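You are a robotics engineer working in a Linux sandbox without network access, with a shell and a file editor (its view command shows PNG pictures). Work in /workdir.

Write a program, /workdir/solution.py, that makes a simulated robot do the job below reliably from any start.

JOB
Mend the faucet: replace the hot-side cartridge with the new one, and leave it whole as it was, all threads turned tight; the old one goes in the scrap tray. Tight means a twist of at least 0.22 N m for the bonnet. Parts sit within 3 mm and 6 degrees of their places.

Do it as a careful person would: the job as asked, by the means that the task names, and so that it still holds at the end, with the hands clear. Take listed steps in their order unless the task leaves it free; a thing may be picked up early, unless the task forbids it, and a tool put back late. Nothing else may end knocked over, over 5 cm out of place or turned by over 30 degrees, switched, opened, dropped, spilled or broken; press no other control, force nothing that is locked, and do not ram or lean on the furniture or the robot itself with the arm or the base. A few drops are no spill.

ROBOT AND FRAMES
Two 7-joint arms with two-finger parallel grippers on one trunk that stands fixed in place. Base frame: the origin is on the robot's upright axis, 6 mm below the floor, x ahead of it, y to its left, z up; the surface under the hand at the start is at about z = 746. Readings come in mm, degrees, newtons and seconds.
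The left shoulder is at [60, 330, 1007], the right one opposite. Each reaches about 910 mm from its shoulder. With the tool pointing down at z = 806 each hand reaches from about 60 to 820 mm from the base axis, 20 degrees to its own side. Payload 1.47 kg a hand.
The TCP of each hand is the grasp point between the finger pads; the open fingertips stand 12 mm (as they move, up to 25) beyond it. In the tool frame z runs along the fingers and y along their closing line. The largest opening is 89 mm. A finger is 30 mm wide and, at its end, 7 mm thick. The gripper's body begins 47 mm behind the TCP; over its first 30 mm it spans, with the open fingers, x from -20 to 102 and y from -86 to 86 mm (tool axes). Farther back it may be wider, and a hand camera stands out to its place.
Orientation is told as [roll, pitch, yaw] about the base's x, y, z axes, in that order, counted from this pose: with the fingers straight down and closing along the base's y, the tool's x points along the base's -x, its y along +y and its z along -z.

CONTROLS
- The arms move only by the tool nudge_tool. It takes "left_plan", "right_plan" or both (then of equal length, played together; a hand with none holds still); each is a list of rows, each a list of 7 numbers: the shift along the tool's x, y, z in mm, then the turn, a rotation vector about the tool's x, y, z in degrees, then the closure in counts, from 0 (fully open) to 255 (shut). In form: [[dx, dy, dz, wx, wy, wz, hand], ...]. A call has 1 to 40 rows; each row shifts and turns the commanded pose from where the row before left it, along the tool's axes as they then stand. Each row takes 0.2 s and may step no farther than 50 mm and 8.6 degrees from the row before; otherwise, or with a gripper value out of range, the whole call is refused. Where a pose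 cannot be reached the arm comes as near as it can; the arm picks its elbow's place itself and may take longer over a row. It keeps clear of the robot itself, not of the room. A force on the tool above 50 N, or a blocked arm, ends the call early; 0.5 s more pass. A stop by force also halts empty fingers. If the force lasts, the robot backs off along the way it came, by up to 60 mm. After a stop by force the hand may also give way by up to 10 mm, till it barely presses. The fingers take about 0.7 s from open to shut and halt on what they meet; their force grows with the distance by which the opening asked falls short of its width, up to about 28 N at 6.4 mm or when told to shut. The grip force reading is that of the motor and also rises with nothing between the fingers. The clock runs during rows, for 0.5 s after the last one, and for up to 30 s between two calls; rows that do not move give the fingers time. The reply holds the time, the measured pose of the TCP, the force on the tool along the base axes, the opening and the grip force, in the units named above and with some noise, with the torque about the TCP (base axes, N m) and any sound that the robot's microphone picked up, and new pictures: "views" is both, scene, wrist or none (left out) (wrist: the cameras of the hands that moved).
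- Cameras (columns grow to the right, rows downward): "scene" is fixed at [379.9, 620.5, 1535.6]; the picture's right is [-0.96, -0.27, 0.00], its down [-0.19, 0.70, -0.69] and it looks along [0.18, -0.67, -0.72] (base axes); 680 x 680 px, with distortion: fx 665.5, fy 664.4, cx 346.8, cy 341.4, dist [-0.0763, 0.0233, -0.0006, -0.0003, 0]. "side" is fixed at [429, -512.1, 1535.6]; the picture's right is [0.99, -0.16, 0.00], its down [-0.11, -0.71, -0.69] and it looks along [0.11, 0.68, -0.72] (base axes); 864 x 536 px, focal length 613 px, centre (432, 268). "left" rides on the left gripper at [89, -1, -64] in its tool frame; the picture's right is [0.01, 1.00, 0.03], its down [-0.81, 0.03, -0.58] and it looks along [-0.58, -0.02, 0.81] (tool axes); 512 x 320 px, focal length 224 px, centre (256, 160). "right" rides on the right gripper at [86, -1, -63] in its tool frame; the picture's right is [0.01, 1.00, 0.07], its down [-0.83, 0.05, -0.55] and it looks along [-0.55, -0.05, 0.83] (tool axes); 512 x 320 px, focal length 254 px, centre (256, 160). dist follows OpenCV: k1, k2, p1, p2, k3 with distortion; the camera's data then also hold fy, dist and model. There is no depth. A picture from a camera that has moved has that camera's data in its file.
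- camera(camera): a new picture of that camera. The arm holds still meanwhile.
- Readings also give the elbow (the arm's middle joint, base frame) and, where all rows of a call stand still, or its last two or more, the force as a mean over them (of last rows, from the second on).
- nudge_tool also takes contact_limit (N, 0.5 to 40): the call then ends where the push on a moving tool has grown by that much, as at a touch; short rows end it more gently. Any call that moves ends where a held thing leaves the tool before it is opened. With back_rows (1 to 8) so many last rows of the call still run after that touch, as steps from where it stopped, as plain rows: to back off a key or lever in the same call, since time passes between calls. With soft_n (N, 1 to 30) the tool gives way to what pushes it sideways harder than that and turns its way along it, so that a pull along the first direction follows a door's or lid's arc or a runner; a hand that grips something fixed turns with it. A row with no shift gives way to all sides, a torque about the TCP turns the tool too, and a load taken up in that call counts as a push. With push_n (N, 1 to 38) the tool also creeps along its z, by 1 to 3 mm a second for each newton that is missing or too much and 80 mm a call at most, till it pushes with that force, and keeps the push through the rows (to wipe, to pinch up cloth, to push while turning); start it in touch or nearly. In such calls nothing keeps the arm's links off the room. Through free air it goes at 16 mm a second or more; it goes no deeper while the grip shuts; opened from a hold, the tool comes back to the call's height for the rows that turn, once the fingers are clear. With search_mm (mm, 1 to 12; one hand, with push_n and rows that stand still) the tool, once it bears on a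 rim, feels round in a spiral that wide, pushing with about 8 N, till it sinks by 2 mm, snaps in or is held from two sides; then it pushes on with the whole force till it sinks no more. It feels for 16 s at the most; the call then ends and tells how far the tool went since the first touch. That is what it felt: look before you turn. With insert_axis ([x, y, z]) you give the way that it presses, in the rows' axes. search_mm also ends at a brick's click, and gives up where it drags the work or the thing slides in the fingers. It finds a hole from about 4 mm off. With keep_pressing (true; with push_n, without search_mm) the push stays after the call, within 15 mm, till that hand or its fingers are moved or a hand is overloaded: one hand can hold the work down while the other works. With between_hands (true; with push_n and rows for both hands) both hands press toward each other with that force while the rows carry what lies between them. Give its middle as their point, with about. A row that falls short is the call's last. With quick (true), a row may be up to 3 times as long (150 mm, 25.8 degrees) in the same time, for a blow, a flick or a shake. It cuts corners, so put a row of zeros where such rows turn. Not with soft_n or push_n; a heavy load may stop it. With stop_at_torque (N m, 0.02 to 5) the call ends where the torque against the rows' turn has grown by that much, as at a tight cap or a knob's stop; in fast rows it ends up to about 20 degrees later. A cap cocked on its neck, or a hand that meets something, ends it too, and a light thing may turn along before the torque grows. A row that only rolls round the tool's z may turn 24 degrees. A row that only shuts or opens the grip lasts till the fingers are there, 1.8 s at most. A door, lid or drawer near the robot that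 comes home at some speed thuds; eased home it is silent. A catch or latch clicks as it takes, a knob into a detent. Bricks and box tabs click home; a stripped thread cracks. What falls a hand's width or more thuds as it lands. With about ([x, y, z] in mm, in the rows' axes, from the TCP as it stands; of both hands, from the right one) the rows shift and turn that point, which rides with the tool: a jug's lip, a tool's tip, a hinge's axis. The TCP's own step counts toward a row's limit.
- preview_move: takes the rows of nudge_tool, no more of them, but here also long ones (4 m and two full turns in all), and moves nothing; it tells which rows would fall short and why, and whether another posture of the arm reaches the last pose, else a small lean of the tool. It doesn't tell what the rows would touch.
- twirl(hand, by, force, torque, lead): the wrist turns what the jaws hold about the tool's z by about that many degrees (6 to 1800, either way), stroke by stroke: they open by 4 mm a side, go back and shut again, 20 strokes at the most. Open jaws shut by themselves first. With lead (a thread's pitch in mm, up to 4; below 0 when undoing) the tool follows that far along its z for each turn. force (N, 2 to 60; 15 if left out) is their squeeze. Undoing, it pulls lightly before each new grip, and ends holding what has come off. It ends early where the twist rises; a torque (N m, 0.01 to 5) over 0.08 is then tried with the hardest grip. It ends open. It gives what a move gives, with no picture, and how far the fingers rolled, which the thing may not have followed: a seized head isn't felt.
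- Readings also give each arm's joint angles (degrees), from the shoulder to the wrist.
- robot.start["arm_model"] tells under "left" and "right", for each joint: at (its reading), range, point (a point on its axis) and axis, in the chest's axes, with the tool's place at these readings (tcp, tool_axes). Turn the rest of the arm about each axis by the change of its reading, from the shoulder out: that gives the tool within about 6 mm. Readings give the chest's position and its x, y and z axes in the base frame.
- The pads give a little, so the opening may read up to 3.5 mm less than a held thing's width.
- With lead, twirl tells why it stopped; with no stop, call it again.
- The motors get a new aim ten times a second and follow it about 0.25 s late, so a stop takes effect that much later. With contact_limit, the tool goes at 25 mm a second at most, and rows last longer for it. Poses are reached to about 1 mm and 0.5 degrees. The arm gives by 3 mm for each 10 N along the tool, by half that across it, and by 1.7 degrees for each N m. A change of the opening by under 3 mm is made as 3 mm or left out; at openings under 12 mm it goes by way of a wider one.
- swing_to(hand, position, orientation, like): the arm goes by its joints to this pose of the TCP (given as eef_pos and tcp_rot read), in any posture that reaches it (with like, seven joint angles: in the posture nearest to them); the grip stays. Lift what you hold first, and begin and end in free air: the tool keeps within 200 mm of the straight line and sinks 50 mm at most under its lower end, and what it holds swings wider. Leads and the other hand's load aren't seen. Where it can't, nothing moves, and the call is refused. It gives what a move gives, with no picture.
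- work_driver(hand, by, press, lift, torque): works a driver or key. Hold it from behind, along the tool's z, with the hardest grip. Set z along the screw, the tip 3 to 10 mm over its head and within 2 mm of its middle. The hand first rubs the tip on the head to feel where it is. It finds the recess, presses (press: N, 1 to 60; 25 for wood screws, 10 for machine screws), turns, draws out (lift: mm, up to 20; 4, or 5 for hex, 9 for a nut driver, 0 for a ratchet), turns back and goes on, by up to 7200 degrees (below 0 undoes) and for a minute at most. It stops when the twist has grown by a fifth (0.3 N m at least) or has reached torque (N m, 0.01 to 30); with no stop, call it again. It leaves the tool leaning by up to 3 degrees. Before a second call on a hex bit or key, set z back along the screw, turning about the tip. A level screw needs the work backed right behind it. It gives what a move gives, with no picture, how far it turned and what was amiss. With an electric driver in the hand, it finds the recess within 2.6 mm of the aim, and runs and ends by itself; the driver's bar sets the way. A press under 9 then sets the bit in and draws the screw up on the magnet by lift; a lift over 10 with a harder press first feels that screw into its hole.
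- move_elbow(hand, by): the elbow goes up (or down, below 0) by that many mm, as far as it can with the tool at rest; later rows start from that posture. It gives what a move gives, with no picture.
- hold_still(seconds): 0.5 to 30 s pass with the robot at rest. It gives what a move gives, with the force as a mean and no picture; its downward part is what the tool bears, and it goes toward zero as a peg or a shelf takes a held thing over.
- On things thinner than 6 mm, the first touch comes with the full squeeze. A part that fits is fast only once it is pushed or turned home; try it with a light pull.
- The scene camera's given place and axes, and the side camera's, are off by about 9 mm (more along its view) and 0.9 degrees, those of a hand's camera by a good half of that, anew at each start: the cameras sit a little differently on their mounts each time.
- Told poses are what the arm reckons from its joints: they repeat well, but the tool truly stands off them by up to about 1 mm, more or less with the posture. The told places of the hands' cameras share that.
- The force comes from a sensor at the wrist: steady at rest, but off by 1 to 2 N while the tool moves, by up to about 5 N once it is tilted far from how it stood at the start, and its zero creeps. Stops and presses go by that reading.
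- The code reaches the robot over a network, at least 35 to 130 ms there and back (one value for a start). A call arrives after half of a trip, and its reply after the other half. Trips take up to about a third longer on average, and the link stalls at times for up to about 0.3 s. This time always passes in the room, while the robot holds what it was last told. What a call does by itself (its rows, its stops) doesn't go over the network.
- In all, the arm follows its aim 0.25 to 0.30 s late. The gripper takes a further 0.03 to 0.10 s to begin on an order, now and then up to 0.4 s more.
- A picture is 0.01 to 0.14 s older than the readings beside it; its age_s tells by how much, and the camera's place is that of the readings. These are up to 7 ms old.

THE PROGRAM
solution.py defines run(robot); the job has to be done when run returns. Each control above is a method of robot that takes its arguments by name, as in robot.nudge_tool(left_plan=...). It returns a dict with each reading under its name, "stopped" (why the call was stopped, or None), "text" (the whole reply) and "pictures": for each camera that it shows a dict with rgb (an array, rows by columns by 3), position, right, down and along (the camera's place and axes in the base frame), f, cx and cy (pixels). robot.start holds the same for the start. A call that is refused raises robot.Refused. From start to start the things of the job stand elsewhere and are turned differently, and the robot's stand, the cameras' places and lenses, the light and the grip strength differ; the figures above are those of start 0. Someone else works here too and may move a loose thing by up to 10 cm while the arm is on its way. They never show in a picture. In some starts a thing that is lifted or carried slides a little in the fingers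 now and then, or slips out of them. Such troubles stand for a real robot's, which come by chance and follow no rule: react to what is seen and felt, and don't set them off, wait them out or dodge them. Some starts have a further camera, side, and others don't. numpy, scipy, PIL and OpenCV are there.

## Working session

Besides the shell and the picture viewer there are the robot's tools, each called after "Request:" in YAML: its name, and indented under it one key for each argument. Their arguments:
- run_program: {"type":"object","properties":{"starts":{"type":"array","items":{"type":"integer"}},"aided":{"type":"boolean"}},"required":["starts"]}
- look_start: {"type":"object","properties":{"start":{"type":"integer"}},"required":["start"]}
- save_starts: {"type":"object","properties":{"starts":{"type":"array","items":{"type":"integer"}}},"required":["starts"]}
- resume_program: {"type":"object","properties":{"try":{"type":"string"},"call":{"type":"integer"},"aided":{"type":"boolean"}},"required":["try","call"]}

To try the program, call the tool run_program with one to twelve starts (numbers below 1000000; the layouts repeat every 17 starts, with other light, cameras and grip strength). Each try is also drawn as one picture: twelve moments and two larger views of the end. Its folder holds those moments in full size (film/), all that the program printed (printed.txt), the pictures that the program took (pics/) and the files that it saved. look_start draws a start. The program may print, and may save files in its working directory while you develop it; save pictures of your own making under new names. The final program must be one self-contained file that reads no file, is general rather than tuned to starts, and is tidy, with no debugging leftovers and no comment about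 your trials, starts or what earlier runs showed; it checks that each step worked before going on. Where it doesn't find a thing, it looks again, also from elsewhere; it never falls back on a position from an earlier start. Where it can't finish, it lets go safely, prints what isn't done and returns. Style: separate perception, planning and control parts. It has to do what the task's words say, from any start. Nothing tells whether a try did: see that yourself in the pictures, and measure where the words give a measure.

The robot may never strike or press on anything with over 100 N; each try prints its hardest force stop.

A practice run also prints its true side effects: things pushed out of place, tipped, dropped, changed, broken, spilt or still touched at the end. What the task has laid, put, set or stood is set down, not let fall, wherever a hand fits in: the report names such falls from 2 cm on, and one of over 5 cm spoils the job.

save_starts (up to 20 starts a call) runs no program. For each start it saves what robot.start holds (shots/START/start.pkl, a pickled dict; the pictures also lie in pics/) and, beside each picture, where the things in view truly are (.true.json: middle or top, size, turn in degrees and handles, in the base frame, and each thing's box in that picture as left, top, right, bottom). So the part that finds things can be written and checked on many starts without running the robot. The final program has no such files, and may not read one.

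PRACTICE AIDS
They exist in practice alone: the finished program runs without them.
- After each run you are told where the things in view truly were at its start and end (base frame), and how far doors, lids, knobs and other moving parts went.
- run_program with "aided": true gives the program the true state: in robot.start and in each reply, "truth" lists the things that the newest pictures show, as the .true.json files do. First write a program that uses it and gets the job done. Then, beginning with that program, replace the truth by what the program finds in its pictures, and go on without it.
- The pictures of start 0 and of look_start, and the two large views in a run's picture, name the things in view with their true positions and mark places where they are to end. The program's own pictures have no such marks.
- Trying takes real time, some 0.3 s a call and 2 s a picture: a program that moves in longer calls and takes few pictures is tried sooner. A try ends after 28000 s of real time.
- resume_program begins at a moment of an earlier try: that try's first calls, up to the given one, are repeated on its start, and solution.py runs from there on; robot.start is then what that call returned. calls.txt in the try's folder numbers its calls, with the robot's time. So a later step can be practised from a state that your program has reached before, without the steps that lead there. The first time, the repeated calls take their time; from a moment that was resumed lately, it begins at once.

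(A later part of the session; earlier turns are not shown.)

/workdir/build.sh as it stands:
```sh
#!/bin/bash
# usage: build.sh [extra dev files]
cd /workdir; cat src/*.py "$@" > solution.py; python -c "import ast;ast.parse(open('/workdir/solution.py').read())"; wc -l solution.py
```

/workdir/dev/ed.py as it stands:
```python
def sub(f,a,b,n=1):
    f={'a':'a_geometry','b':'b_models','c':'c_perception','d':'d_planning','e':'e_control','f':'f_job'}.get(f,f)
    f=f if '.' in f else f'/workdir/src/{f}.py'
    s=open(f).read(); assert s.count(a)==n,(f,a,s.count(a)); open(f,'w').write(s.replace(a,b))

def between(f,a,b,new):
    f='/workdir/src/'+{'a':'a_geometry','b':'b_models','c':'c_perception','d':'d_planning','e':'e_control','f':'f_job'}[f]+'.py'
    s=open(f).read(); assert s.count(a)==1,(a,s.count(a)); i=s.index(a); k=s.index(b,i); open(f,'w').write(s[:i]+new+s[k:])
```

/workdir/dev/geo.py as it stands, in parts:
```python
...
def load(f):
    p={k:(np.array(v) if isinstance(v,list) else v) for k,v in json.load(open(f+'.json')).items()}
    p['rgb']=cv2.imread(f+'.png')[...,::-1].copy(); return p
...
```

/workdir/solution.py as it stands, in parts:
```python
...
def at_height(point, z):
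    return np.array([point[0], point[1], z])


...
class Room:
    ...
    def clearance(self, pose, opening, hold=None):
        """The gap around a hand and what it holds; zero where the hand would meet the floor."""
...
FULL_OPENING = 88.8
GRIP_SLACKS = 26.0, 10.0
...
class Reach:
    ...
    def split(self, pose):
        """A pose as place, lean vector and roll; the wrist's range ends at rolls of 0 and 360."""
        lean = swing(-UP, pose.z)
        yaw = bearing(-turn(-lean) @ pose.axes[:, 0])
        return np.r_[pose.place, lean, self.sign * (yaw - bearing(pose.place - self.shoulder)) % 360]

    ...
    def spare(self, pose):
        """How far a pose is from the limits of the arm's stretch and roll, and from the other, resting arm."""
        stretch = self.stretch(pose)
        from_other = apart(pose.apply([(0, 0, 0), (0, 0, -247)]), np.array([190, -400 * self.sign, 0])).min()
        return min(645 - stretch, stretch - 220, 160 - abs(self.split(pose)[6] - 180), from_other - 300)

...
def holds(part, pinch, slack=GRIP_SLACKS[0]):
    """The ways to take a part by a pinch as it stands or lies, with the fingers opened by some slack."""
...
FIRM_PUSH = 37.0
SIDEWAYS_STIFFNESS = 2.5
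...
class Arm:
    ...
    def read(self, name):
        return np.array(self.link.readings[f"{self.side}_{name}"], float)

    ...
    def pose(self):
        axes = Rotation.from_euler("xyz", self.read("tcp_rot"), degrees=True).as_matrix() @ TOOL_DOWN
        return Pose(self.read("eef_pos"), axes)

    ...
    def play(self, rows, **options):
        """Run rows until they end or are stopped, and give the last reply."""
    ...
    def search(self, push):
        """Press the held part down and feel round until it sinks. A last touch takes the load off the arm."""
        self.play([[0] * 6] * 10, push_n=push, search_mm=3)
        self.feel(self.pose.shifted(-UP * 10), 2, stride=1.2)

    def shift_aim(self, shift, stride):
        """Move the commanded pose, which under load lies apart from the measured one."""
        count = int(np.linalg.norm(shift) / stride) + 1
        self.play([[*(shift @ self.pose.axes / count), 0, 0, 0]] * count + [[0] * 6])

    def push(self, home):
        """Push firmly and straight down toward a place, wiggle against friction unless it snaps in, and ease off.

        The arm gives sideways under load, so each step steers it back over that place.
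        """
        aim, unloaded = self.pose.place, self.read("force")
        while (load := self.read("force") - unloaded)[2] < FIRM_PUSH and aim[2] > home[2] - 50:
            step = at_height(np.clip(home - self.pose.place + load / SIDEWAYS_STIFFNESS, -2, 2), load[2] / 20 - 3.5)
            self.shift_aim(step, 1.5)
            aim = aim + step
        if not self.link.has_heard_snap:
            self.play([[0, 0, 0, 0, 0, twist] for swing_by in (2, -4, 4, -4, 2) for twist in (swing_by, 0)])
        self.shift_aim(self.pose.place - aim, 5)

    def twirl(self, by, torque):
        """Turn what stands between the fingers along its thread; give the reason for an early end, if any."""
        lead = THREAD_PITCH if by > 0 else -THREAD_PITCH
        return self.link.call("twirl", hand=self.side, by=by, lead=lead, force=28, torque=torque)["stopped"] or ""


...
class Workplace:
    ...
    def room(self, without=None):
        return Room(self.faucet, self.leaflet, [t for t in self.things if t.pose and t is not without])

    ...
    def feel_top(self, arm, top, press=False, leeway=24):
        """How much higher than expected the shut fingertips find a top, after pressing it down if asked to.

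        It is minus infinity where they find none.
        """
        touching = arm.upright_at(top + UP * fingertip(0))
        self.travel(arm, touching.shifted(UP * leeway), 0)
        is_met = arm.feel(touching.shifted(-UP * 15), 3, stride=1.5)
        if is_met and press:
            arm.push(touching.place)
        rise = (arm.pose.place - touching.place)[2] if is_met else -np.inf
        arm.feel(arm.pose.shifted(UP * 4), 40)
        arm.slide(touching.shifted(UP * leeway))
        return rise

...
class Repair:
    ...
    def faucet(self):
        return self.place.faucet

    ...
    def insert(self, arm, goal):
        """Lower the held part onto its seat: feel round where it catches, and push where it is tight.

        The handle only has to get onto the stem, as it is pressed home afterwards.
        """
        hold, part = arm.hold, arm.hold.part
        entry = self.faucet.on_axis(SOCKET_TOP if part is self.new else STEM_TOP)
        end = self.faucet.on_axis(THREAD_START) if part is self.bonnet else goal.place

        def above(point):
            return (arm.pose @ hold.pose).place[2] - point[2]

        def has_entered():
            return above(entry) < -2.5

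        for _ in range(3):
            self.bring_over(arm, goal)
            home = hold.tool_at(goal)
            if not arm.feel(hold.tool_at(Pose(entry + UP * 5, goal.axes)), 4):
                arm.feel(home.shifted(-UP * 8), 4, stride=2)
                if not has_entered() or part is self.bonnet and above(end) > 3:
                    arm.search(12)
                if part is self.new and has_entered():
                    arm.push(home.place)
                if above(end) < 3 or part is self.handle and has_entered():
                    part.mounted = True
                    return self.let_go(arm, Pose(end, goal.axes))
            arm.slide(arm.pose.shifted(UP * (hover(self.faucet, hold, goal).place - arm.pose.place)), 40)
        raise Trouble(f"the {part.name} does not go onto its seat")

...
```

```bash
cd /workdir && sed -n '219,232p' runs/056_start1040/log.txt | cut -c1-330; sed -n '100,122p' runs/056_start1040/log.txt | cut -c1-260; echo; grep -h "insert>push left_p=10\|insert>push right_=10" runs/05[56]_*/log.txt | cut -c1-170; grep -n "^140\b\|^141\b" runs/056_start1040/calls.txt | cut -c1-700
```

```text
#140 t462 fit>insert>push left_p=10 [634.4 159.7 888.8] [ -0.6   0.6 120.7] F [-1.5 -0.2  1.4] Mz -0.03 w 8.2 j12,-38 stops so far: 1, the hardest at 50 N stopped in row 5 (left hand): the force on the tool passed its limit at 50 N (the readings are from after the stop); the commanded
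      T ('new c', [635, 160, 861], -89, 0)
#141 t464 insert>push>shift_aim left_p=8 [641.1 158.2 920.7] [ -0.9   0.8 120.7] F [-0.3  0.1 -1. ] Mz -0.02 w 8.2 j12,-38 stops so far: 1, the hardest at 50 N
      T ('new c', [641, 159, 893], -87, 1)
#142 t466 insert>slide>feel left_p=6 contac=40 [641.4 157.8 942.7] [ -0.8   0.7 120.7] F [-0.1  0.1 -0.9] Mz -0.02 w 8.2 j12,-39 stops so far: 1, the hardest at 50 N
      T ('new c', [642, 158, 915], -87, 1)
#143 t467 bring_over>travel>sweep left_p=3 [634.6 159.3 943.1] [  0.   -0.1 120.2] F [ 0.  -0.1 -1. ] Mz -0.03 w 8.2 j12,-39 stops so far: 1, the hardest at 50 N
      T ('new c', [634, 160, 915], -88, 2)
#144 pic left
   * fit_in_hand [634.3 159.8 916.6] tilt0 yaw0 s0.33 d[-0.   0.   4.1] 0.0s
#145 t469 fit>insert>feel left_p=6 contac=4 [634.4 159.8 917.5] [  0.   -0.1 120.2] F [-0.2 -0.1 -0.7] Mz -0.02 w 8.2 j12,-39 stops so far: 1, the hardest at 50 N
      T ('new c', [634, 160, 890], -88, 2)
#146 t471 fit>insert>feel left_p=20 contac=4 [634.4 159.1 909.4] [ -0.1   0.1 120.2] F [ 0.6 -0.3  0.7] Mz -0.03 w 8.2 j12,-39 stops so far: 1, the hardest at 50 N TOUCH 7 (
      T ('new c', [634, 159, 882], -88, 2)
#70 t203 reach_for>travel>sweep left_p=20 [634.5 159.6 948.3] [  -0.2    0.1 -135.2] F [-0.1  0.   0.1] Mz -0.02 w 68.7 j-18,56
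#71 t208 reach_for>slide>feel left_p=18 contac=5 [634.5 159.1 865.2] [  -0.2    0.1 -135.2] F [-0.1  0.3 -0.2] Mz -0.01 w 68.7 j-18,54
#72 t275 pick>unscrew>twirl by=-1080 lead=-2.2 force=28 torque=1.5 [633.8 159.3 869.6] [  0.5  -0.5 -14.6] F [-0.3 -0.2  0. ] Mz -0.02 w 65.3 j-29,171 fingers rolled: -840.0 strokes: 6
      T ('bonne', [634, 159, 862], 107, 0)
#73 t276 unscrew>slide>feel left_p=2 contac=8.0 [633.8 159.3 869.6] [  0.5  -0.5 -14.6] F [-0.5  0.  -0.1] Mz -0.02 w 68.0 j-29,171
#74 t277 unscrew>grip>set_opening left_p=1 [633.8 159.3 869.6] [  0.5  -0.5 -14.5] F [-0.2 -0.1 -0.1] Mz -0.01 w 43.5 j-29,171
#75 t279 pick>unscrew>feel left_p=22 contac=14 [633.8 159.3 869.6] [  0.5  -0.5 -14.5] F [-0.6 -0.1 -0.1] Mz -0.01 w 43.5 j-29,171 TOUCH 9 (
#76 t280 unscrew>release>set_opening left_p=1 [633.8 159.3 869.7] [  0.5  -0.5 -14.5] F [-0.3 -0.2  0.1] Mz -0.02 w 68.0 j-29,171
#77 t281 unscrew>slide>feel left_p=2 contac=8.0 [633.8 159.3 869.6] [  0.5  -0.5 -14.5] F [-0.2  0.   0.2] Mz -0.02 w 68.0 j-29,171
#78 t338 pick>unscrew>twirl by=-720 lead=-2.2 force=28 torque=1.5 [634.3 160.2 872.9] [   0.2    0.8 -100.1] F [ 0.1  0.2 -0.4] Mz -0.01 w 65.3 j-12,92 fingers rolled: -422.0 strokes: 5 stopped: it turns too hard, or the strokes slip, at about 0.74 N m
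      T ('bonne', [634, 159, 864], 107, 0)
#79 t338 unscrew>slide>feel left_p=2 contac=8.0 [634.4 160.1 869.9] [   0.2    0.8 -100.1] F [0.  0.1 0.1] Mz -0.01 w 68.0 j-12,92
#80 t340 unscrew>grip>set_opening left_p=1 [634.3 160.1 869.8] [   0.1    0.8 -100.1] F [-0.5  0.1  0.2] Mz -0.01 w 43.5 j-12,92
#81 t345 pick>unscrew>feel left_p=22 contac=14 [634.8 159.9 895.2] [   0.2    0.8 -100.1] F [ 0.1  0.3 -1.7] Mz -0.02 w 43.5 j-12,92
      T ('bonne', [635, 159, 889], 107, 0)
#82 t346 pick>grip>set_opening left_p=1 [634.1 158.8 895.6] [   0.2    0.8 -100.1] F [-0.1  0.4 -1.6] Mz -0.02 w 43.5 j-12,93
      T ('bonne', [634, 158, 889], 107, 0)
#83 pic left
      T ('hot-s', [634, 160, 861], -90, 0)
   * refine [634.9 160.2 888.6] tilt1 yaw35 s0.16 d[ 0.1  0.2 -0. ] 0.0s
#84 t350 pick>slide>feel left_p=18 contac=40 [634.1 159.8 980.4] [   0.2    0.8 -100.1] F [ 0.  -0.1 -2. ] Mz -0.02 w 43.5 j-12,93
      T ('bonne', [634, 159, 974], 107, 0)
#85 t354 bring_over>travel>sweep left_p=15 [431.8 196.3 844.2] [   0.2   -0.1 -120.2] F [ 0.   0.4 -1.7] Mz -0.01 w 43.5 j-10,80

#146 t426 fit>insert>push left_p=10 [688.2  70.7 898.2] [ -1.    1.3 110.7] F [-1.7  2.1 38.5] Mz 0.23 w 8.1 j22,-39
#144 t414 fit>insert>push left_p=10 [658.   93.4 877.8] [-1.3  0.4 75.5] F [-1.9  0.  37.7] Mz 0.24 w 7.5 j1,-82
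#233 t730 fit>insert>push left_p=10 [703.6 167.1 907.5] [  1.5  -0.7 -89.5] F [-5.1  1.4 40. ] Mz 0.19 w 8.2 j-7,101
#128 t373 fit>insert>push left_p=10 [676.3  46.9 901.3] [  0.1   2.2 160.5] F [-1.3  0.  38.6] Mz 0.16 w 8.4 j-5,3
#200 t581 fit>insert>push left_p=10 [654.7  90.2 890.9] [   0.8    1.8 -164.3] F [-0.2  0.  37.9] Mz 0.3 w 7.8 j22,46
#114 t338 fit>insert>push left_p=10 [686.9 119.7 881.9] [   0.5    1.8 -179.8] F [-1.4  0.4 37.3] Mz 0.2 w 7.2 j-4,17
#157 t491 fit>insert>push left_p=10 [684.1 360.6 894.7] [  1.8   0.7 -99.2] F [-3.1 -0.4 38.5] Mz 0.25 w 7.9 j40,93
#143 t432 fit>insert>push left_p=10 [687.7  70.6 898.2] [ -1.4   1.2 110.7] F [-0.5  0.2 36.9] Mz 0.16 w 8.1 j23,-38
#186 t581 fit>insert>push left_p=10 [647.5  78.7 895.4] [   1.4    0.1 -109.4] F [-2.2  0.5 37.3] Mz 0.11 w 7.5 j1,94
#132 t399 fit>insert>push left_p=10 [670.3 149.9 892.1] [-1.5  0.6 90.8] F [-1.6  0.7 38.4] Mz 0.16 w 7.9 j-6,-75
#134 t379 fit>insert>push left_p=10 [700.  143.6 893. ] [  1.4  -0.7 -89.3] F [-2.6 -0.9 38.9] Mz 0.19 w 7.6 j-15,101
#130 t379 fit>insert>push left_p=10 [677.   71.7 892.3] [-1.2 -1.3 30.3] F [-1.7  1.3 37. ] Mz 0.19 w 8.1 j22,-118
#174 t574 fit>insert>push left_p=10 [704.3 165.3 907.5] [  1.6  -0.3 -90. ] F [-2.5 -0.2 37.7] Mz 0.22 w 8.2 j-27,94
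#139 t401 fit>insert>push left_p=10 [639.2 111.9 880.2] [-1.7 -0.1 70.5] F [-1.9  1.6 39.2] Mz 0.21 w 7.5 j23,-79
#128 t392 fit>insert>push left_p=10 [659.9 184.8 895. ] [   1.3    0.4 -114.5] F [-2.8  0.4 38.1] Mz 0.25 w 8.4 j14,84
#130 t414 fit>insert>push left_p=10 [634.8 225.9 905.6] [   0.3    1.7 -179.2] F [-1.6  0.  39.7] Mz 0.33 w 8.2 j-18,5
#123 t395 fit>insert>push left_p=10 [694.8 169.  914.3] [ -0.6   2.1 140.8] F [-0.9  0.9 37.5] Mz 0.29 w 8.3 j3,-23
#134 t414 fit>insert>push left_p=10 [657.8  93.6 876.9] [   1.     1.7 -159.5] F [-3.1  1.4 38.2] Mz 0.23 w 7.3 j4,44
#140 t462 fit>insert>push left_p=10 [634.4 159.7 888.8] [ -0.6   0.6 120.7] F [-1.5 -0.2  1.4] Mz -0.03 w 8.2 j12,-38 stops so far: 1, the hardest at 50 N stopped in row 
#166 t498 fit>insert>push left_p=10 [633.2 160.1 888.7] [ -1.1   1.1 120.4] F [-2.1  1.6 37.7] Mz 0.01 w 8.2 j12,-38 stops so far: 1, the hardest at 50 N
#158 t554 fit>insert>push left_p=10 [678.2 169.4 902.4] [ -0.9   1.9 135.6] F [-1.7  1.  39.6] Mz 0.22 w 8.1 j5,-28
#123 t441 fit>insert>push left_p=10 [702.  164.8 906.3] [  1.4  -0.6 -89.4] F [-4.3  0.8 37.9] Mz 0.15 w 8.0 j-18,98
#121 t362 fit>insert>push left_p=10 [677.1  47.1 901.3] [ -0.3   1.9 146. ] F [-3.1  0.3 39.6] Mz 0.33 w 8.3 j-6,-11
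#197 t643 fit>insert>push left_p=10 [655.4  89.8 890.5] [  0.    1.8 150.8] F [-1.4  0.7 41.3] Mz 0.28 w 7.7 j36,6
#132 t413 fit>insert>push left_p=10 [687.5 119.3 882.3] [   0.6    1.7 -164.2] F [-1.1  0.8 34.5] Mz 0.2 w 7.2 j-3,33
140:140 461.8 s nudge_tool
141:141 464.0 s nudge_tool
```

```bash
cd /workdir && cp -r src /tmp/src_v33 && cat > /tmp/e.py <<'EOF'
exec(open('dev/ed.py').read())
between('e','    def shift_aim(','    def twirl(','''    def shift_aim(self, shift, stride):
        """Move the commanded pose, which under load lies apart from the measured one, and give the reply."""
        count = int(np.linalg.norm(shift) / stride) + 1
        return self.play([[*(shift @ self.pose.axes / count), 0, 0, 0]] * count + [[0] * 6])

    def push(self, home, slack):
        """Push firmly and straight down toward a place, and ease off, unless a stop by force has done that.

        The arm gives sideways under load, so each step steers it back over that place.
        If nothing snaps and the hand stays above the place by more than a slack, it wiggles against the friction.
        """
        aim, unloaded = self.pose.place, self.read("force")
        while (load := self.read("force") - unloaded)[2] < FIRM_PUSH and aim[2] > home[2] - 50:
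            step = at_height(np.clip(home - self.pose.place + load / SIDEWAYS_STIFFNESS, -2, 2), load[2] / 20 - 3.5)
            if self.shift_aim(step, 1.5)["stopped"]:
                return
            aim = aim + step
        if not self.link.has_heard_snap and self.pose.place[2] > home[2] + slack:
            wiggle = [[0, 0, 0, 0, 0, twist] for swing_by in (2, -4, 4, -4, 2) for twist in (swing_by, 0)]
            if self.play(wiggle)["stopped"]:
                return
        self.shift_aim(self.pose.place - aim, 5)

''')
sub('f','arm.push(touching.place)','arm.push(touching.place, slack=-0.5)')
sub('f','arm.push(home.place)','arm.push(home.place, slack=3)')
EOF
python /tmp/e.py && ./build.sh && python -m pyflakes solution.py 2>&1 | head; awk 'length>120' solution.py | wc -l; python - <<'EOF'
import ast,re,collections
s=open('/workdir/solution.py').read(); t=ast.parse(s)
words=collections.Counter(re.findall(r'[A-Za-z_]\w*',s))
names=set()
for n in ast.walk(t):
    if isinstance(n,(ast.FunctionDef,ast.ClassDef)): names.add(n.name)
    if isinstance(n,(ast.Import,ast.ImportFrom)): names|={(a.asname or a.name) for a in n.names}
    if isinstance(n,ast.Name) and isinstance(n.ctx,ast.Store): names.add(n.id)
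    if isinstance(n,ast.arg): names.add(n.arg)
print([n for n in names if words[n]<2])
print([l for l in s.split('\n') if re.search(r'open\(|truth|pickle|start \d|trial|debug',l)])
EOF
head -40 solution.py; grep -n "#" solution.py | grep -v "====\|----"
```

```text
1896 solution.py
python3.13: No module named pyflakes
2
['__matmul__']
[]
"""Replace the hot-side cartridge of a bridge faucet with a two-armed robot.

The file has five parts: geometry, perception, planning, control and the job itself.
Lengths are in mm, angles in degrees, and places in the robot's base frame.
"""
from contextlib import suppress
from dataclasses import dataclass, field, replace
from functools import cached_property, partial
from itertools import product
from operator import itemgetter

import cv2
import numpy as np
from scipy import ndimage
from scipy.linalg import eigvalsh
from scipy.optimize import least_squares
from scipy.spatial.transform import Rotation
from scipy.stats import qmc

# ======================================================================================
# Geometry
# ======================================================================================

UP = np.array([0.0, 0.0, 1.0])
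TOOL_DOWN = np.diag([-1.0, 1.0, -1.0])


class Trouble(Exception):
    """A step that could not be done. Its cost is taken from the patience for trying again."""
    cost = 3


class Mishap(Trouble):
    """Trouble that comes by chance, such as a part that slips or is moved."""
    cost = 1


def unit(vector):
    return vector / np.maximum(np.linalg.norm(vector, axis=-1, keepdims=True), 1e-9)

21:# Geometry
116:# Models of the things. They are given for a faucet whose handles are 200 mm apart; the
117:# true size is measured.
436:# Perception
860:# Planning
1163:# Control
1349:# The job
```

```bash
cd /workdir && awk 'length>120 {print FILENAME": "FNR": "$0}' src/*.py
```

```text
src/d_planning.py: 120:         if reach.spare(pose) > 10 and pose.place[2] > room.faucet.bench + 95 and room.clearance(pose, FULL_OPENING) > 30:
src/d_planning.py: 250:         allowed = [hold for hold in holds(part, pinch, slack) if hold.is_straight or not part.mounted or part.slides_out]
```

```bash
cd /workdir && sed -n 108,128p src/d_planning.py; sed -n 240,262p src/d_planning.py
```

```text
def aimed_at(target, distance, yaw, lean):
    """The tool's pose in which its camera has a target in the free middle of the picture."""
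    return tool_pose(target, yaw, lean) @ Pose(-CAMERA_PLACE - distance * turn([0, -32, 0]) @ UP)


def viewpoints(room, reach, target, distance, count):
    """Poses from which the hand camera sees a target, from sides as different as possible."""
    around = target + 14 * np.vstack([level(np.arange(0, 360, 60.0)), UP])
    options, chosen = [], []
    for yaw, lean in product(range(0, 360, 20), (0, -20, 25)):
        pose = aimed_at(target, distance, yaw, lean)
        if reach.spare(pose) > 10 and pose.place[2] > room.faucet.bench + 95 and room.clearance(pose, FULL_OPENING) > 30:
            eye = pose.apply(CAMERA_PLACE)
            merit = 2 * in_sight(eye, around, room.balls).mean() - abs(lean) / 80 + min(reach.spare(pose), 80) / 400
            options.append((pose, unit(eye - target), merit))
    while options and len(chosen) < count:
        totals = [merit + 2 * min([0.7] + [np.linalg.norm(side - other[1]) for other in chosen])
                  for _, side, merit in options]
        chosen.append(options.pop(np.argmax(totals)))
    return [option[0] for option in chosen]
            break
        goal_merit, goal = best_goal(room, reach, hold, goals(hold))
        if goal:
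            plans.append((merit + goal_merit, hold, goal))
    return max(plans, key=itemgetter(0))[1:] if plans else None


def plan_carry(room, reach, part, goals):
    """The hold and goal for the first pinch that will do, or None. goals(hold) gives the poses to choose from."""
    for pinch, slack in product(part.pinches if part.pose.tilt < 10 else part.spare_pinches, GRIP_SLACKS):
        allowed = [hold for hold in holds(part, pinch, slack) if hold.is_straight or not part.mounted or part.slides_out]
        plan = best_carry(room, reach, allowed, goals)
        if plan:
            return plan
    return None


def plan_rough_carry(room, reach, part, goals):
    return None if part.mounted else best_carry(room, reach, rough_holds(part), goals)


def placings(spots, tilt, hold):
    """Poses in which a held part can be let go on some spots with a given tilt, the fingers level."""
```

```bash
cd /workdir && cat > /tmp/e.py <<'EOF'
exec(open('dev/ed.py').read())
sub('d','''        if reach.spare(pose) > 10 and pose.place[2] > room.faucet.bench + 95 and room.clearance(pose, FULL_OPENING) > 30:
''','''        is_high = pose.place[2] > room.faucet.bench + 95
        if is_high and reach.spare(pose) > 10 and room.clearance(pose, FULL_OPENING) > 30:
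''')
sub('d','''    for pinch, slack in product(part.pinches if part.pose.tilt < 10 else part.spare_pinches, GRIP_SLACKS):
        allowed = [hold for hold in holds(part, pinch, slack) if hold.is_straight or not part.mounted or part.slides_out]
''','''    may_lean = part.slides_out or not part.mounted
    for pinch, slack in product(part.pinches if part.pose.tilt < 10 else part.spare_pinches, GRIP_SLACKS):
        allowed = [hold for hold in holds(part, pinch, slack) if may_lean or hold.is_straight]
''')
EOF
python /tmp/e.py && ./build.sh && awk 'length>120' solution.py | wc -l; grep -c harness solution.py; grep -n "slack=3\|slack=-0.5" solution.py; python -c "import solution"; rm -rf /tmp/src_v34; cp -r src /tmp/src_v34; md5sum solution.py
```

```text
1898 solution.py
0
0
1470:            arm.push(touching.place, slack=-0.5)
1839:                    arm.push(home.place, slack=3)
0bd84f219801a3a12a86e105e5fc1021  solution.py
```

Request:
run_program:
  starts: [2001,2002,2003,2004,2005,2006,2007,2008,2009,2010,2011,2012]

```text
start 2001: the program ran to its end; ended at 623 s after 200 calls; force stops 0; side effects: none; picture: runs/057_start2001/film.png
truly, at the start (base frame, mm): new cartridge middle [733.0, -30.0, 769.0], turned 43.0 degrees; bonnet middle [671.0, 149.0, 862.0], turned -167.0 degrees; hot cross handle middle [671.0, 149.0, 898.0], turned -93.0 degrees; bonnet middle [661.0, -59.0, 861.0], turned -93.0 degrees; cold cross handle middle [661.0, -59.0, 898.0], turned -93.0 degrees; scrap dish top [526.0, -34.0, 738.0], turned 58.0 degrees; scrap tray middle [526.0, -34.0, 746.0], turned 58.0 degrees
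truly, at the end (base frame, mm): new cartridge middle [671.0, 149.0, 865.0], turned 43.0 degrees; bonnet middle [671.0, 149.0, 861.0], turned 12.0 degrees; hot cross handle middle [671.0, 149.0, 898.0], turned -92.0 degrees; bonnet middle [661.0, -59.0, 861.0], turned -93.0 degrees; cold cross handle middle [661.0, -59.0, 898.0], turned -93.0 degrees; hot-side cartridge middle [526.0, -36.0, 773.0], turned -117.0 degrees; scrap dish top [526.0, -34.0, 738.0], turned 58.0 degrees; dark slat middle [553.0, -409.0, 741.0], turned -176.0 degrees; dark slat middle [571.0, -488.0, 741.0], turned 177.0 degrees; dark slat middle [568.0, -534.0, 741.0], turned 177.0 degrees
The faucet is mended, and the old cartridge is in the scrap tray.

start 2002: the program ran to its end; ended at 3285 s after 1049 calls; force stops 0; side effects: scrap dish was pushed out of place; picture: runs/057_start2002/film.png
truly, at the start (base frame, mm): new cartridge middle [587.0, 139.0, 774.0], turned 163.0 degrees; bonnet middle [701.0, 144.0, 863.0], turned -94.0 degrees; hot cross handle middle [701.0, 144.0, 899.0], turned -94.0 degrees; bonnet middle [686.0, -58.0, 863.0], turned -94.0 degrees; cold cross handle middle [686.0, -58.0, 899.0], turned -94.0 degrees; scrap dish top [580.0, -212.0, 744.0], turned -75.0 degrees
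truly, at the end (base frame, mm): new cartridge middle [587.0, 139.0, 774.0], turned 163.0 degrees; bonnet middle [494.0, 281.0, 758.0], turned 94.0 degrees; hot cross handle middle [615.0, 283.0, 754.0], turned -81.0 degrees; bonnet middle [686.0, -58.0, 863.0], turned -94.0 degrees; cold cross handle middle [686.0, -58.0, 899.0], turned -94.0 degrees; hot-side cartridge middle [448.0, 187.0, 763.0], turned -140.0 degrees; scrap dish top [493.0, 133.0, 744.0], turned -47.0 degrees; dark slat middle [562.0, -466.0, 748.0], turned 178.0 degrees; dark slat middle [581.0, -533.0, 748.0], turned 176.0 degrees; dark slat middle [580.0, -397.0, 748.0], turned -170.0 degrees
Trying again, because the old cartridge slipped out of the fingers.
Trying again, because the old cartridge is nowhere to be seen.
Trying again, because the old cartridge is nowhere to be seen.
Trying again, because something is in the way of the left hand.
Trying again, because the old cartridge slipped out of the fingers.
Trying again, because the old cartridge is nowhere to be seen.
Stopped, because the old cartridge is nowhere to be seen. Not done: put the old cartridge in the tray; seat the new cartridge; screw the bonnet tight; press the handle on.

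start 2003: the program ran to its end; ended at 661 s after 200 calls; force stops 0; side effects: none; picture: runs/057_start2003/film.png
truly, at the start (base frame, mm): new cartridge middle [719.0, 166.0, 771.0], turned 98.0 degrees; bonnet middle [678.0, 72.0, 861.0], turned -93.0 degrees; hot cross handle middle [678.0, 72.0, 897.0], turned -93.0 degrees; bonnet middle [667.0, -132.0, 861.0], turned -93.0 degrees; cold cross handle middle [667.0, -132.0, 897.0], turned -93.0 degrees; scrap dish top [580.0, -253.0, 741.0], turned -95.0 degrees
truly, at the end (base frame, mm): new cartridge middle [678.0, 71.0, 865.0], turned 101.0 degrees; bonnet middle [678.0, 72.0, 861.0], turned 151.0 degrees; hot cross handle middle [678.0, 72.0, 897.0], turned -92.0 degrees; bonnet middle [667.0, -132.0, 861.0], turned -93.0 degrees; cold cross handle middle [667.0, -132.0, 897.0], turned -93.0 degrees; hot-side cartridge middle [583.0, -258.0, 775.0], turned -127.0 degrees; scrap dish top [580.0, -253.0, 741.0], turned -95.0 degrees
The faucet is mended, and the old cartridge is in the scrap tray.

start 2004: the program ran to its end; ended at 677 s after 209 calls; force stops 0; side effects: none; picture: runs/057_start2004/film.png
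truly, at the start (base frame, mm): new cartridge middle [557.0, 317.0, 763.0], turned 91.0 degrees; bonnet middle [640.0, 112.0, 851.0], turned -62.0 degrees; hot cross handle middle [640.0, 112.0, 884.0], turned -86.0 degrees; bonnet middle [652.0, -84.0, 849.0], turned -86.0 degrees; cold cross handle middle [652.0, -84.0, 884.0], turned -86.0 degrees; scrap dish top [554.0, -241.0, 734.0], turned -67.0 degrees
truly, at the end (base frame, mm): new cartridge middle [640.0, 112.0, 853.0], turned 70.0 degrees; bonnet middle [640.0, 112.0, 849.0], turned 141.0 degrees; hot cross handle middle [640.0, 112.0, 884.0], turned -87.0 degrees; bonnet middle [652.0, -84.0, 849.0], turned -86.0 degrees; cold cross handle middle [652.0, -84.0, 884.0], turned -86.0 degrees; hot-side cartridge middle [556.0, -244.0, 767.0], turned -84.0 degrees; scrap dish top [554.0, -241.0, 734.0], turned -67.0 degrees; dark slat middle [546.0, -527.0, 738.0], turned -173.0 degrees
Trying again, because the fingers missed the bonnet.
The faucet is mended, and the old cartridge is in the scrap tray.

start 2005: the program ran to its end; ended at 624 s after 199 calls; force stops 0; side effects: none; picture: runs/057_start2005/film.png
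truly, at the start (base frame, mm): new cartridge middle [490.0, 42.0, 768.0], turned 68.0 degrees; bonnet middle [660.0, 184.0, 865.0], turned 148.0 degrees; hot cross handle middle [660.0, 184.0, 902.0], turned -93.0 degrees; bonnet middle [649.0, -33.0, 863.0], turned -93.0 degrees; cold cross handle middle [649.0, -33.0, 902.0], turned -93.0 degrees; scrap dish top [530.0, -153.0, 736.0], turned -91.0 degrees; scrap tray middle [530.0, -153.0, 744.0], turned -91.0 degrees
truly, at the end (base frame, mm): new cartridge middle [659.0, 184.0, 868.0], turned 85.0 degrees; bonnet middle [660.0, 184.0, 863.0], turned -15.0 degrees; hot cross handle middle [660.0, 184.0, 902.0], turned -92.0 degrees; bonnet middle [649.0, -33.0, 863.0], turned -93.0 degrees; cold cross handle middle [649.0, -33.0, 902.0], turned -93.0 degrees; hot-side cartridge middle [530.0, -155.0, 773.0], turned -127.0 degrees; scrap dish top [530.0, -153.0, 736.0], turned -91.0 degrees; dark slat middle [556.0, -503.0, 739.0], turned 177.0 degrees; dark slat middle [558.0, -457.0, 739.0], turned 177.0 degrees; dark slat middle [553.0, -549.0, 739.0], turned 177.0 degrees
The faucet is mended, and the old cartridge is in the scrap tray.

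start 2006: the program ran to its end; ended at 653 s after 201 calls; force stops 0; side effects: none; picture: runs/057_start2006/film.png
truly, at the start (base frame, mm): new cartridge middle [479.0, 150.0, 782.0], turned 15.0 degrees; bonnet middle [634.0, 226.0, 876.0], turned -137.0 degrees; hot cross handle middle [634.0, 226.0, 912.0], turned -87.0 degrees; bonnet middle [646.0, 14.0, 874.0], turned -87.0 degrees; cold cross handle middle [646.0, 14.0, 912.0], turned -87.0 degrees; scrap dish top [540.0, -120.0, 750.0], turned -70.0 degrees; dark slat middle [608.0, -512.0, 754.0], turned -177.0 degrees; dark slat middle [605.0, -466.0, 754.0], turned -177.0 degrees; dark slat middle [634.0, -569.0, 754.0], turned 173.0 degrees; dark slat middle [602.0, -420.0, 754.0], turned -177.0 degrees; slatted base middle [648.0, -711.0, 805.0], turned -87.0 degrees
truly, at the end (base frame, mm): new cartridge middle [634.0, 226.0, 878.0], turned 14.0 degrees; bonnet middle [634.0, 226.0, 874.0], turned 166.0 degrees; hot cross handle middle [634.0, 226.0, 912.0], turned -88.0 degrees; bonnet middle [646.0, 14.0, 874.0], turned -87.0 degrees; cold cross handle middle [646.0, 14.0, 912.0], turned -87.0 degrees; hot-side cartridge middle [540.0, -120.0, 786.0], turned -124.0 degrees; scrap dish top [540.0, -120.0, 750.0], turned -70.0 degrees
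The faucet is mended, and the old cartridge is in the scrap tray.

start 2007: the program ran to its end; ended at 858 s after 279 calls; force stops 0; side effects: none; picture: runs/057_start2007/film.png
truly, at the start (base frame, mm): new cartridge middle [431.0, 109.0, 786.0], turned 169.0 degrees; bonnet middle [694.0, 169.0, 883.0], turned 53.0 degrees; hot cross handle middle [694.0, 169.0, 921.0], turned -94.0 degrees; bonnet middle [680.0, -51.0, 882.0], turned -94.0 degrees; cold cross handle middle [680.0, -51.0, 921.0], turned -94.0 degrees; scrap dish top [582.0, -165.0, 753.0], turned -79.0 degrees
truly, at the end (base frame, mm): new cartridge middle [694.0, 168.0, 887.0], turned -165.0 degrees; bonnet middle [694.0, 169.0, 882.0], turned 15.0 degrees; hot cross handle middle [694.0, 169.0, 921.0], turned -93.0 degrees; bonnet middle [680.0, -51.0, 882.0], turned -94.0 degrees; cold cross handle middle [680.0, -51.0, 921.0], turned -94.0 degrees; hot-side cartridge middle [580.0, -165.0, 790.0], turned -116.0 degrees; scrap dish top [582.0, -165.0, 753.0], turned -79.0 degrees; dark slat middle [570.0, -515.0, 756.0], turned 177.0 degrees; dark slat middle [579.0, -472.0, 756.0], turned 176.0 degrees; dark slat middle [573.0, -564.0, 756.0], turned 176.0 degrees
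Trying again, because the bonnet slipped out of the fingers.
Trying again, because the bonnet slipped out of the fingers.
The faucet is mended, and the old cartridge is in the scrap tray.

start 2008: the program ran to its end; ended at 789 s after 227 calls; force stops 0; side effects: none; picture: runs/057_start2008/film.png
truly, at the start (base frame, mm): new cartridge middle [724.0, -32.0, 763.0], turned -143.0 degrees; bonnet middle [658.0, 94.0, 848.0], turned 126.0 degrees; hot cross handle middle [658.0, 94.0, 881.0], turned -92.0 degrees; bonnet middle [652.0, -98.0, 847.0], turned -92.0 degrees; cold cross handle middle [652.0, -98.0, 881.0], turned -92.0 degrees; scrap dish top [548.0, -210.0, 735.0], turned -73.0 degrees
truly, at the end (base frame, mm): new cartridge middle [659.0, 93.0, 851.0], turned -144.0 degrees; bonnet middle [658.0, 94.0, 847.0], turned -180.0 degrees; hot cross handle middle [658.0, 94.0, 881.0], turned -92.0 degrees; bonnet middle [652.0, -98.0, 847.0], turned -92.0 degrees; cold cross handle middle [652.0, -98.0, 881.0], turned -92.0 degrees; hot-side cartridge middle [550.0, -214.0, 767.0], turned -133.0 degrees; scrap dish top [548.0, -210.0, 735.0], turned -73.0 degrees
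Trying again, because the new cartridge slipped out of the fingers.
The faucet is mended, and the old cartridge is in the scrap tray.

start 2009: the program ran to its end; ended at 685 s after 202 calls; force stops 0; side effects: none; picture: runs/057_start2009/film.png
truly, at the start (base frame, mm): new cartridge middle [520.0, 213.0, 767.0], turned -90.0 degrees; bonnet middle [634.0, 159.0, 858.0], turned -13.0 degrees; hot cross handle middle [634.0, 159.0, 894.0], turned -90.0 degrees; bonnet middle [633.0, -47.0, 857.0], turned -90.0 degrees; cold cross handle middle [633.0, -47.0, 894.0], turned -90.0 degrees; scrap dish top [551.0, -177.0, 736.0], turned -76.0 degrees; dark slat middle [536.0, -646.0, 739.0], turned 176.0 degrees; dark slat middle [561.0, -572.0, 739.0], turned 180.0 degrees; dark slat middle [558.0, -501.0, 739.0], turned -168.0 degrees; dark slat middle [551.0, -445.0, 739.0], turned -175.0 degrees; dark slat middle [548.0, -374.0, 739.0], turned -171.0 degrees; slatted base middle [587.0, -773.0, 791.0], turned -90.0 degrees
truly, at the end (base frame, mm): new cartridge middle [635.0, 159.0, 861.0], turned -90.0 degrees; bonnet middle [634.0, 159.0, 857.0], turned 141.0 degrees; hot cross handle middle [634.0, 159.0, 894.0], turned -92.0 degrees; bonnet middle [633.0, -47.0, 857.0], turned -90.0 degrees; cold cross handle middle [633.0, -47.0, 894.0], turned -90.0 degrees; hot-side cartridge middle [553.0, -178.0, 771.0], turned -115.0 degrees; scrap dish top [551.0, -177.0, 736.0], turned -76.0 degrees; dark slat middle [551.0, -445.0, 739.0], turned -175.0 degrees; dark slat middle [558.0, -501.0, 739.0], turned -168.0 degrees; dark slat middle [548.0, -374.0, 739.0], turned -171.0 degrees
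Trying again, because the handle does not stay where it was seen.
The faucet is mended, and the old cartridge is in the scrap tray.

start 2010: the program ran to its end; ended at 748 s after 221 calls; force stops 0; side effects: none; picture: runs/057_start2010/film.png
truly, at the start (base frame, mm): new cartridge middle [447.0, 185.0, 780.0], turned -120.0 degrees; bonnet middle [678.0, 170.0, 871.0], turned -84.0 degrees; hot cross handle middle [678.0, 170.0, 908.0], turned -84.0 degrees; bonnet middle [699.0, -37.0, 871.0], turned -84.0 degrees; cold cross handle middle [699.0, -37.0, 908.0], turned -84.0 degrees; scrap dish top [610.0, -200.0, 749.0], turned -88.0 degrees
truly, at the end (base frame, mm): new cartridge middle [677.0, 170.0, 875.0], turned -121.0 degrees; bonnet middle [678.0, 170.0, 871.0], turned 96.0 degrees; hot cross handle middle [678.0, 170.0, 908.0], turned -84.0 degrees; bonnet middle [699.0, -37.0, 871.0], turned -84.0 degrees; cold cross handle middle [699.0, -37.0, 908.0], turned -84.0 degrees; hot-side cartridge middle [610.0, -203.0, 784.0], turned -118.0 degrees; scrap dish top [610.0, -200.0, 749.0], turned -88.0 degrees
The faucet is mended, and the old cartridge is in the scrap tray.

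start 2011: the program ran to its end; ended at 677 s after 194 calls; force stops 0; side effects: none; picture: runs/057_start2011/film.png
truly, at the start (base frame, mm): new cartridge middle [685.0, 257.0, 784.0], turned -17.0 degrees; bonnet middle [704.0, 165.0, 875.0], turned -90.0 degrees; hot cross handle middle [704.0, 165.0, 912.0], turned -90.0 degrees; bonnet middle [703.0, -43.0, 875.0], turned -90.0 degrees; cold cross handle middle [703.0, -43.0, 912.0], turned -90.0 degrees; scrap dish top [597.0, -191.0, 754.0], turned -76.0 degrees
truly, at the end (base frame, mm): new cartridge middle [705.0, 165.0, 879.0], turned -17.0 degrees; bonnet middle [704.0, 165.0, 875.0], turned 98.0 degrees; hot cross handle middle [704.0, 165.0, 912.0], turned -91.0 degrees; bonnet middle [703.0, -43.0, 875.0], turned -90.0 degrees; cold cross handle middle [703.0, -43.0, 912.0], turned -90.0 degrees; hot-side cartridge middle [596.0, -194.0, 789.0], turned -120.0 degrees; scrap dish top [597.0, -191.0, 754.0], turned -76.0 degrees
The faucet is mended, and the old cartridge is in the scrap tray.

start 2012: the program ran to its end; ended at 594 s after 190 calls; force stops 0; side effects: none; picture: runs/057_start2012/film.png
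truly, at the start (base frame, mm): new cartridge middle [613.0, 298.0, 776.0], turned 53.0 degrees; bonnet middle [677.0, 47.0, 871.0], turned 77.0 degrees; hot cross handle middle [677.0, 47.0, 908.0], turned -96.0 degrees; bonnet middle [654.0, -165.0, 870.0], turned -96.0 degrees; cold cross handle middle [654.0, -165.0, 908.0], turned -96.0 degrees; scrap dish top [528.0, -118.0, 745.0], turned -105.0 degrees; dark slat middle [495.0, -726.0, 748.0], turned 176.0 degrees; dark slat middle [527.0, -677.0, 748.0], turned 174.0 degrees; dark slat middle [532.0, -631.0, 748.0], turned 174.0 degrees; dark slat middle [537.0, -586.0, 748.0], turned 174.0 degrees; slatted base middle [534.0, -880.0, 799.0], turned -96.0 degrees; acorn cap middle [648.0, -713.0, 751.0], turned 115.0 degrees; acorn cap middle [629.0, -555.0, 751.0], turned 39.0 degrees; dark slat middle [587.0, -496.0, 748.0], turned -153.0 degrees; acorn cap middle [716.0, -662.0, 751.0], turned 96.0 degrees
truly, at the end (base frame, mm): new cartridge middle [677.0, 46.0, 874.0], turned 34.0 degrees; bonnet middle [677.0, 47.0, 870.0], turned -47.0 degrees; hot cross handle middle [677.0, 47.0, 908.0], turned -97.0 degrees; bonnet middle [654.0, -165.0, 870.0], turned -96.0 degrees; cold cross handle middle [654.0, -165.0, 908.0], turned -96.0 degrees; hot-side cartridge middle [528.0, -118.0, 780.0], turned -67.0 degrees; scrap dish top [528.0, -118.0, 745.0], turned -105.0 degrees; dark slat middle [537.0, -586.0, 748.0], turned 174.0 degrees; dark slat middle [532.0, -631.0, 748.0], turned 174.0 degrees; dark slat middle [587.0, -496.0, 748.0], turned -153.0 degrees
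The faucet is mended, and the old cartridge is in the scrap tray.
```

View /workdir/runs/057_start2002/film.png

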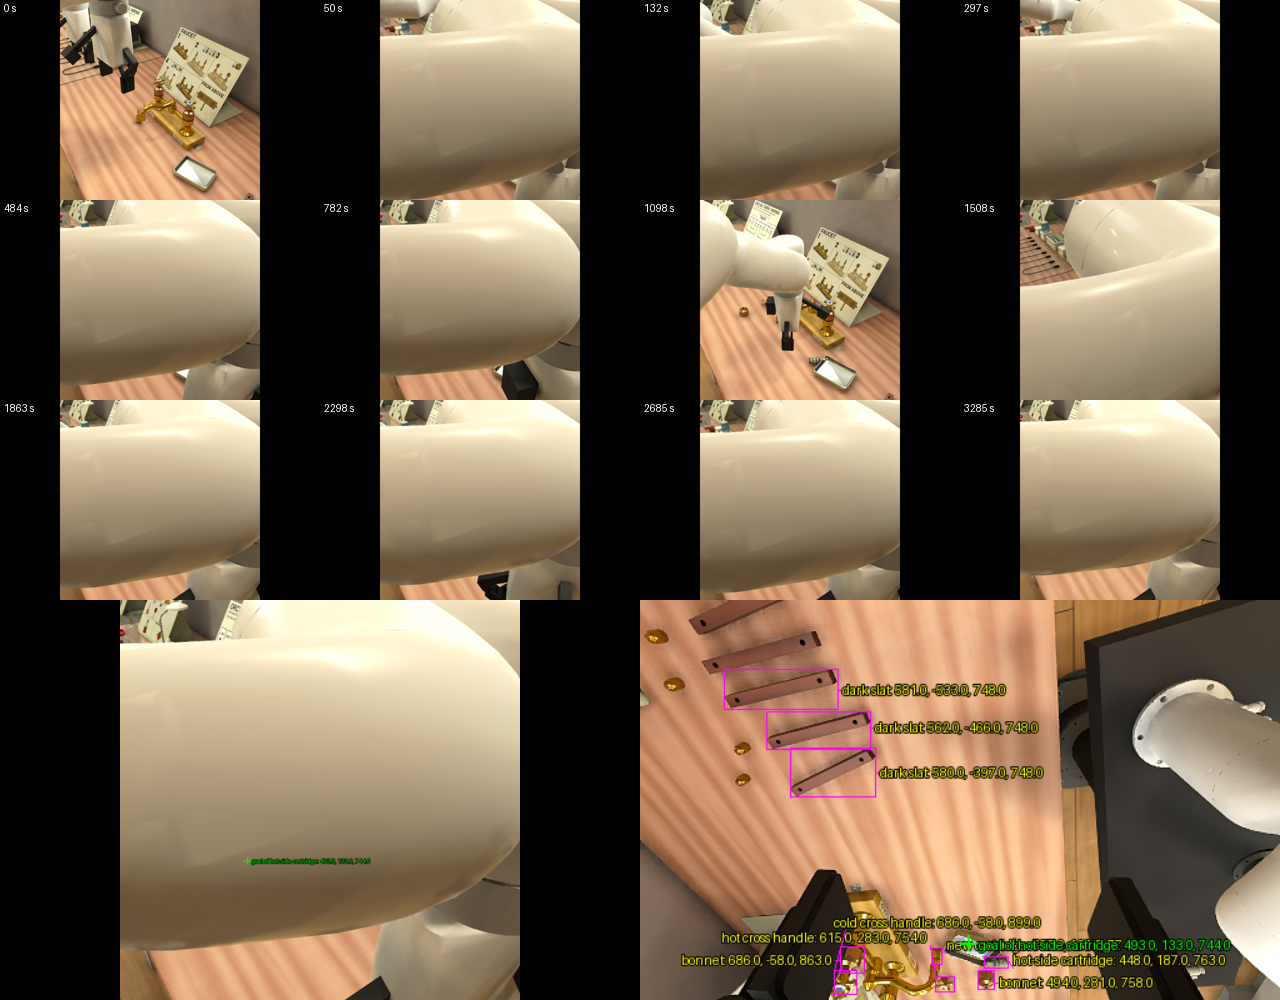

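```bash
cd /workdir && ls runs/057_start2002; ls runs/057_start2002/pics | head -90 | tr '\n' ' '; sed -n 85,135p runs/057_start2002/calls.txt | tr '\n' ';'; cat runs/057_start2002/pics/$(ls runs/057_start2002/pics | grep json | sed -n 30p) | head -c 900
```

```text
calls.txt
film
film.png
pics
printed.txt
solution.py
000_left.json 000_left.png 000_right.json 000_right.png 000_scene.json 000_scene.png 000_side.json 000_side.png 008_left.json 008_left.png 011_left.json 011_left.png 014_left.json 014_left.png 017_left.json 017_left.png 019_left.json 019_left.png 022_left.json 022_left.png 025_left.json 025_left.png 028_left.json 028_left.png 030_left.json 030_left.png 033_left.json 033_left.png 035_left.json 035_left.png 046_left.json 046_left.png 049_left.json 049_left.png 052_left.json 052_left.png 054_left.json 054_left.png 062_left.json 062_left.png 066_left.json 066_left.png 082_left.json 082_left.png 086_left.json 086_left.png 096_left.json 096_left.png 1000_right.json 1000_right.png 1002_right.json 1002_right.png 1006_left.json 1006_left.png 1008_left.json 1008_left.png 1010_left.json 1010_left.png 1012_left.json 1012_left.png 1017_left.json 1017_left.png 1019_left.json 1019_left.png 1021_left.json 1021_left.png 1023_left.json 1023_left.png 1025_left.json 1025_left.png 1027_left.json 1027_left.png 1029_left.json 1029_left.png 1031_left.json 1031_left.png 1033_left.json 1033_left.png 1035_left.json 1035_left.png 1039_left.json 1039_left.png 1043_left.json 1043_left.png 1045_left.json 1045_left.png 1047_left.json 1047_left.png 1049_left.json 1049_left.png 85 333.8 s nudge_tool;86 333.9 s camera;87 342.0 s nudge_tool;88 342.1 s camera;89 348.3 s nudge_tool;90 348.4 s camera;91 354.3 s nudge_tool;92 354.4 s camera;93 363.1 s nudge_tool;94 363.2 s camera;95 370.1 s nudge_tool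;96 370.2 s camera;97 378.2 s nudge_tool;98 378.2 s camera;99 383.5 s nudge_tool;100 383.6 s camera;101 391.2 s nudge_tool;102 391.3 s camera;103 397.4 s nudge_tool;104 397.4 s camera;105 405.3 s nudge_tool;106 406.2 s swing_to;107 410.9 s nudge_tool;108 410.9 s camera;109 412.8 s nudge_tool;110 412.9 s camera;111 418.0 s nudge_tool;112 418.1 s camera;113 422.1 s nudge_tool;114 422.2 s camera;115 425.2 s nudge_tool;116 425.2 s camera;117 428.7 s nudge_tool;118 428.9 s camera;119 434.4 s nudge_tool;120 434.5 s camera;121 436.2 s nudge_tool;122 436.3 s camera;123 443.8 s nudge_tool;124 443.9 s camera;125 448.2 s nudge_tool;126 448.3 s camera;127 459.5 s nudge_tool;128 460.6 s nudge_tool;129 460.7 s camera;130 469.4 s nudge_tool;131 470.2 s nudge_tool;132 470.3 s camera;133 477.4 s nudge_tool;134 477.5 s camera;135 482.2 s nudge_tool;{"position": [486.6, -97.7, 1009.7], "right": [-0.8163, 0.5772, 0.0225], "down": [0.5168, 0.7122, 0.475], "along": [0.2582, 0.3993, -0.8797], "f": 233.0, "cx": 256.0, "cy": 160.0, "age_s": 0.045}
```

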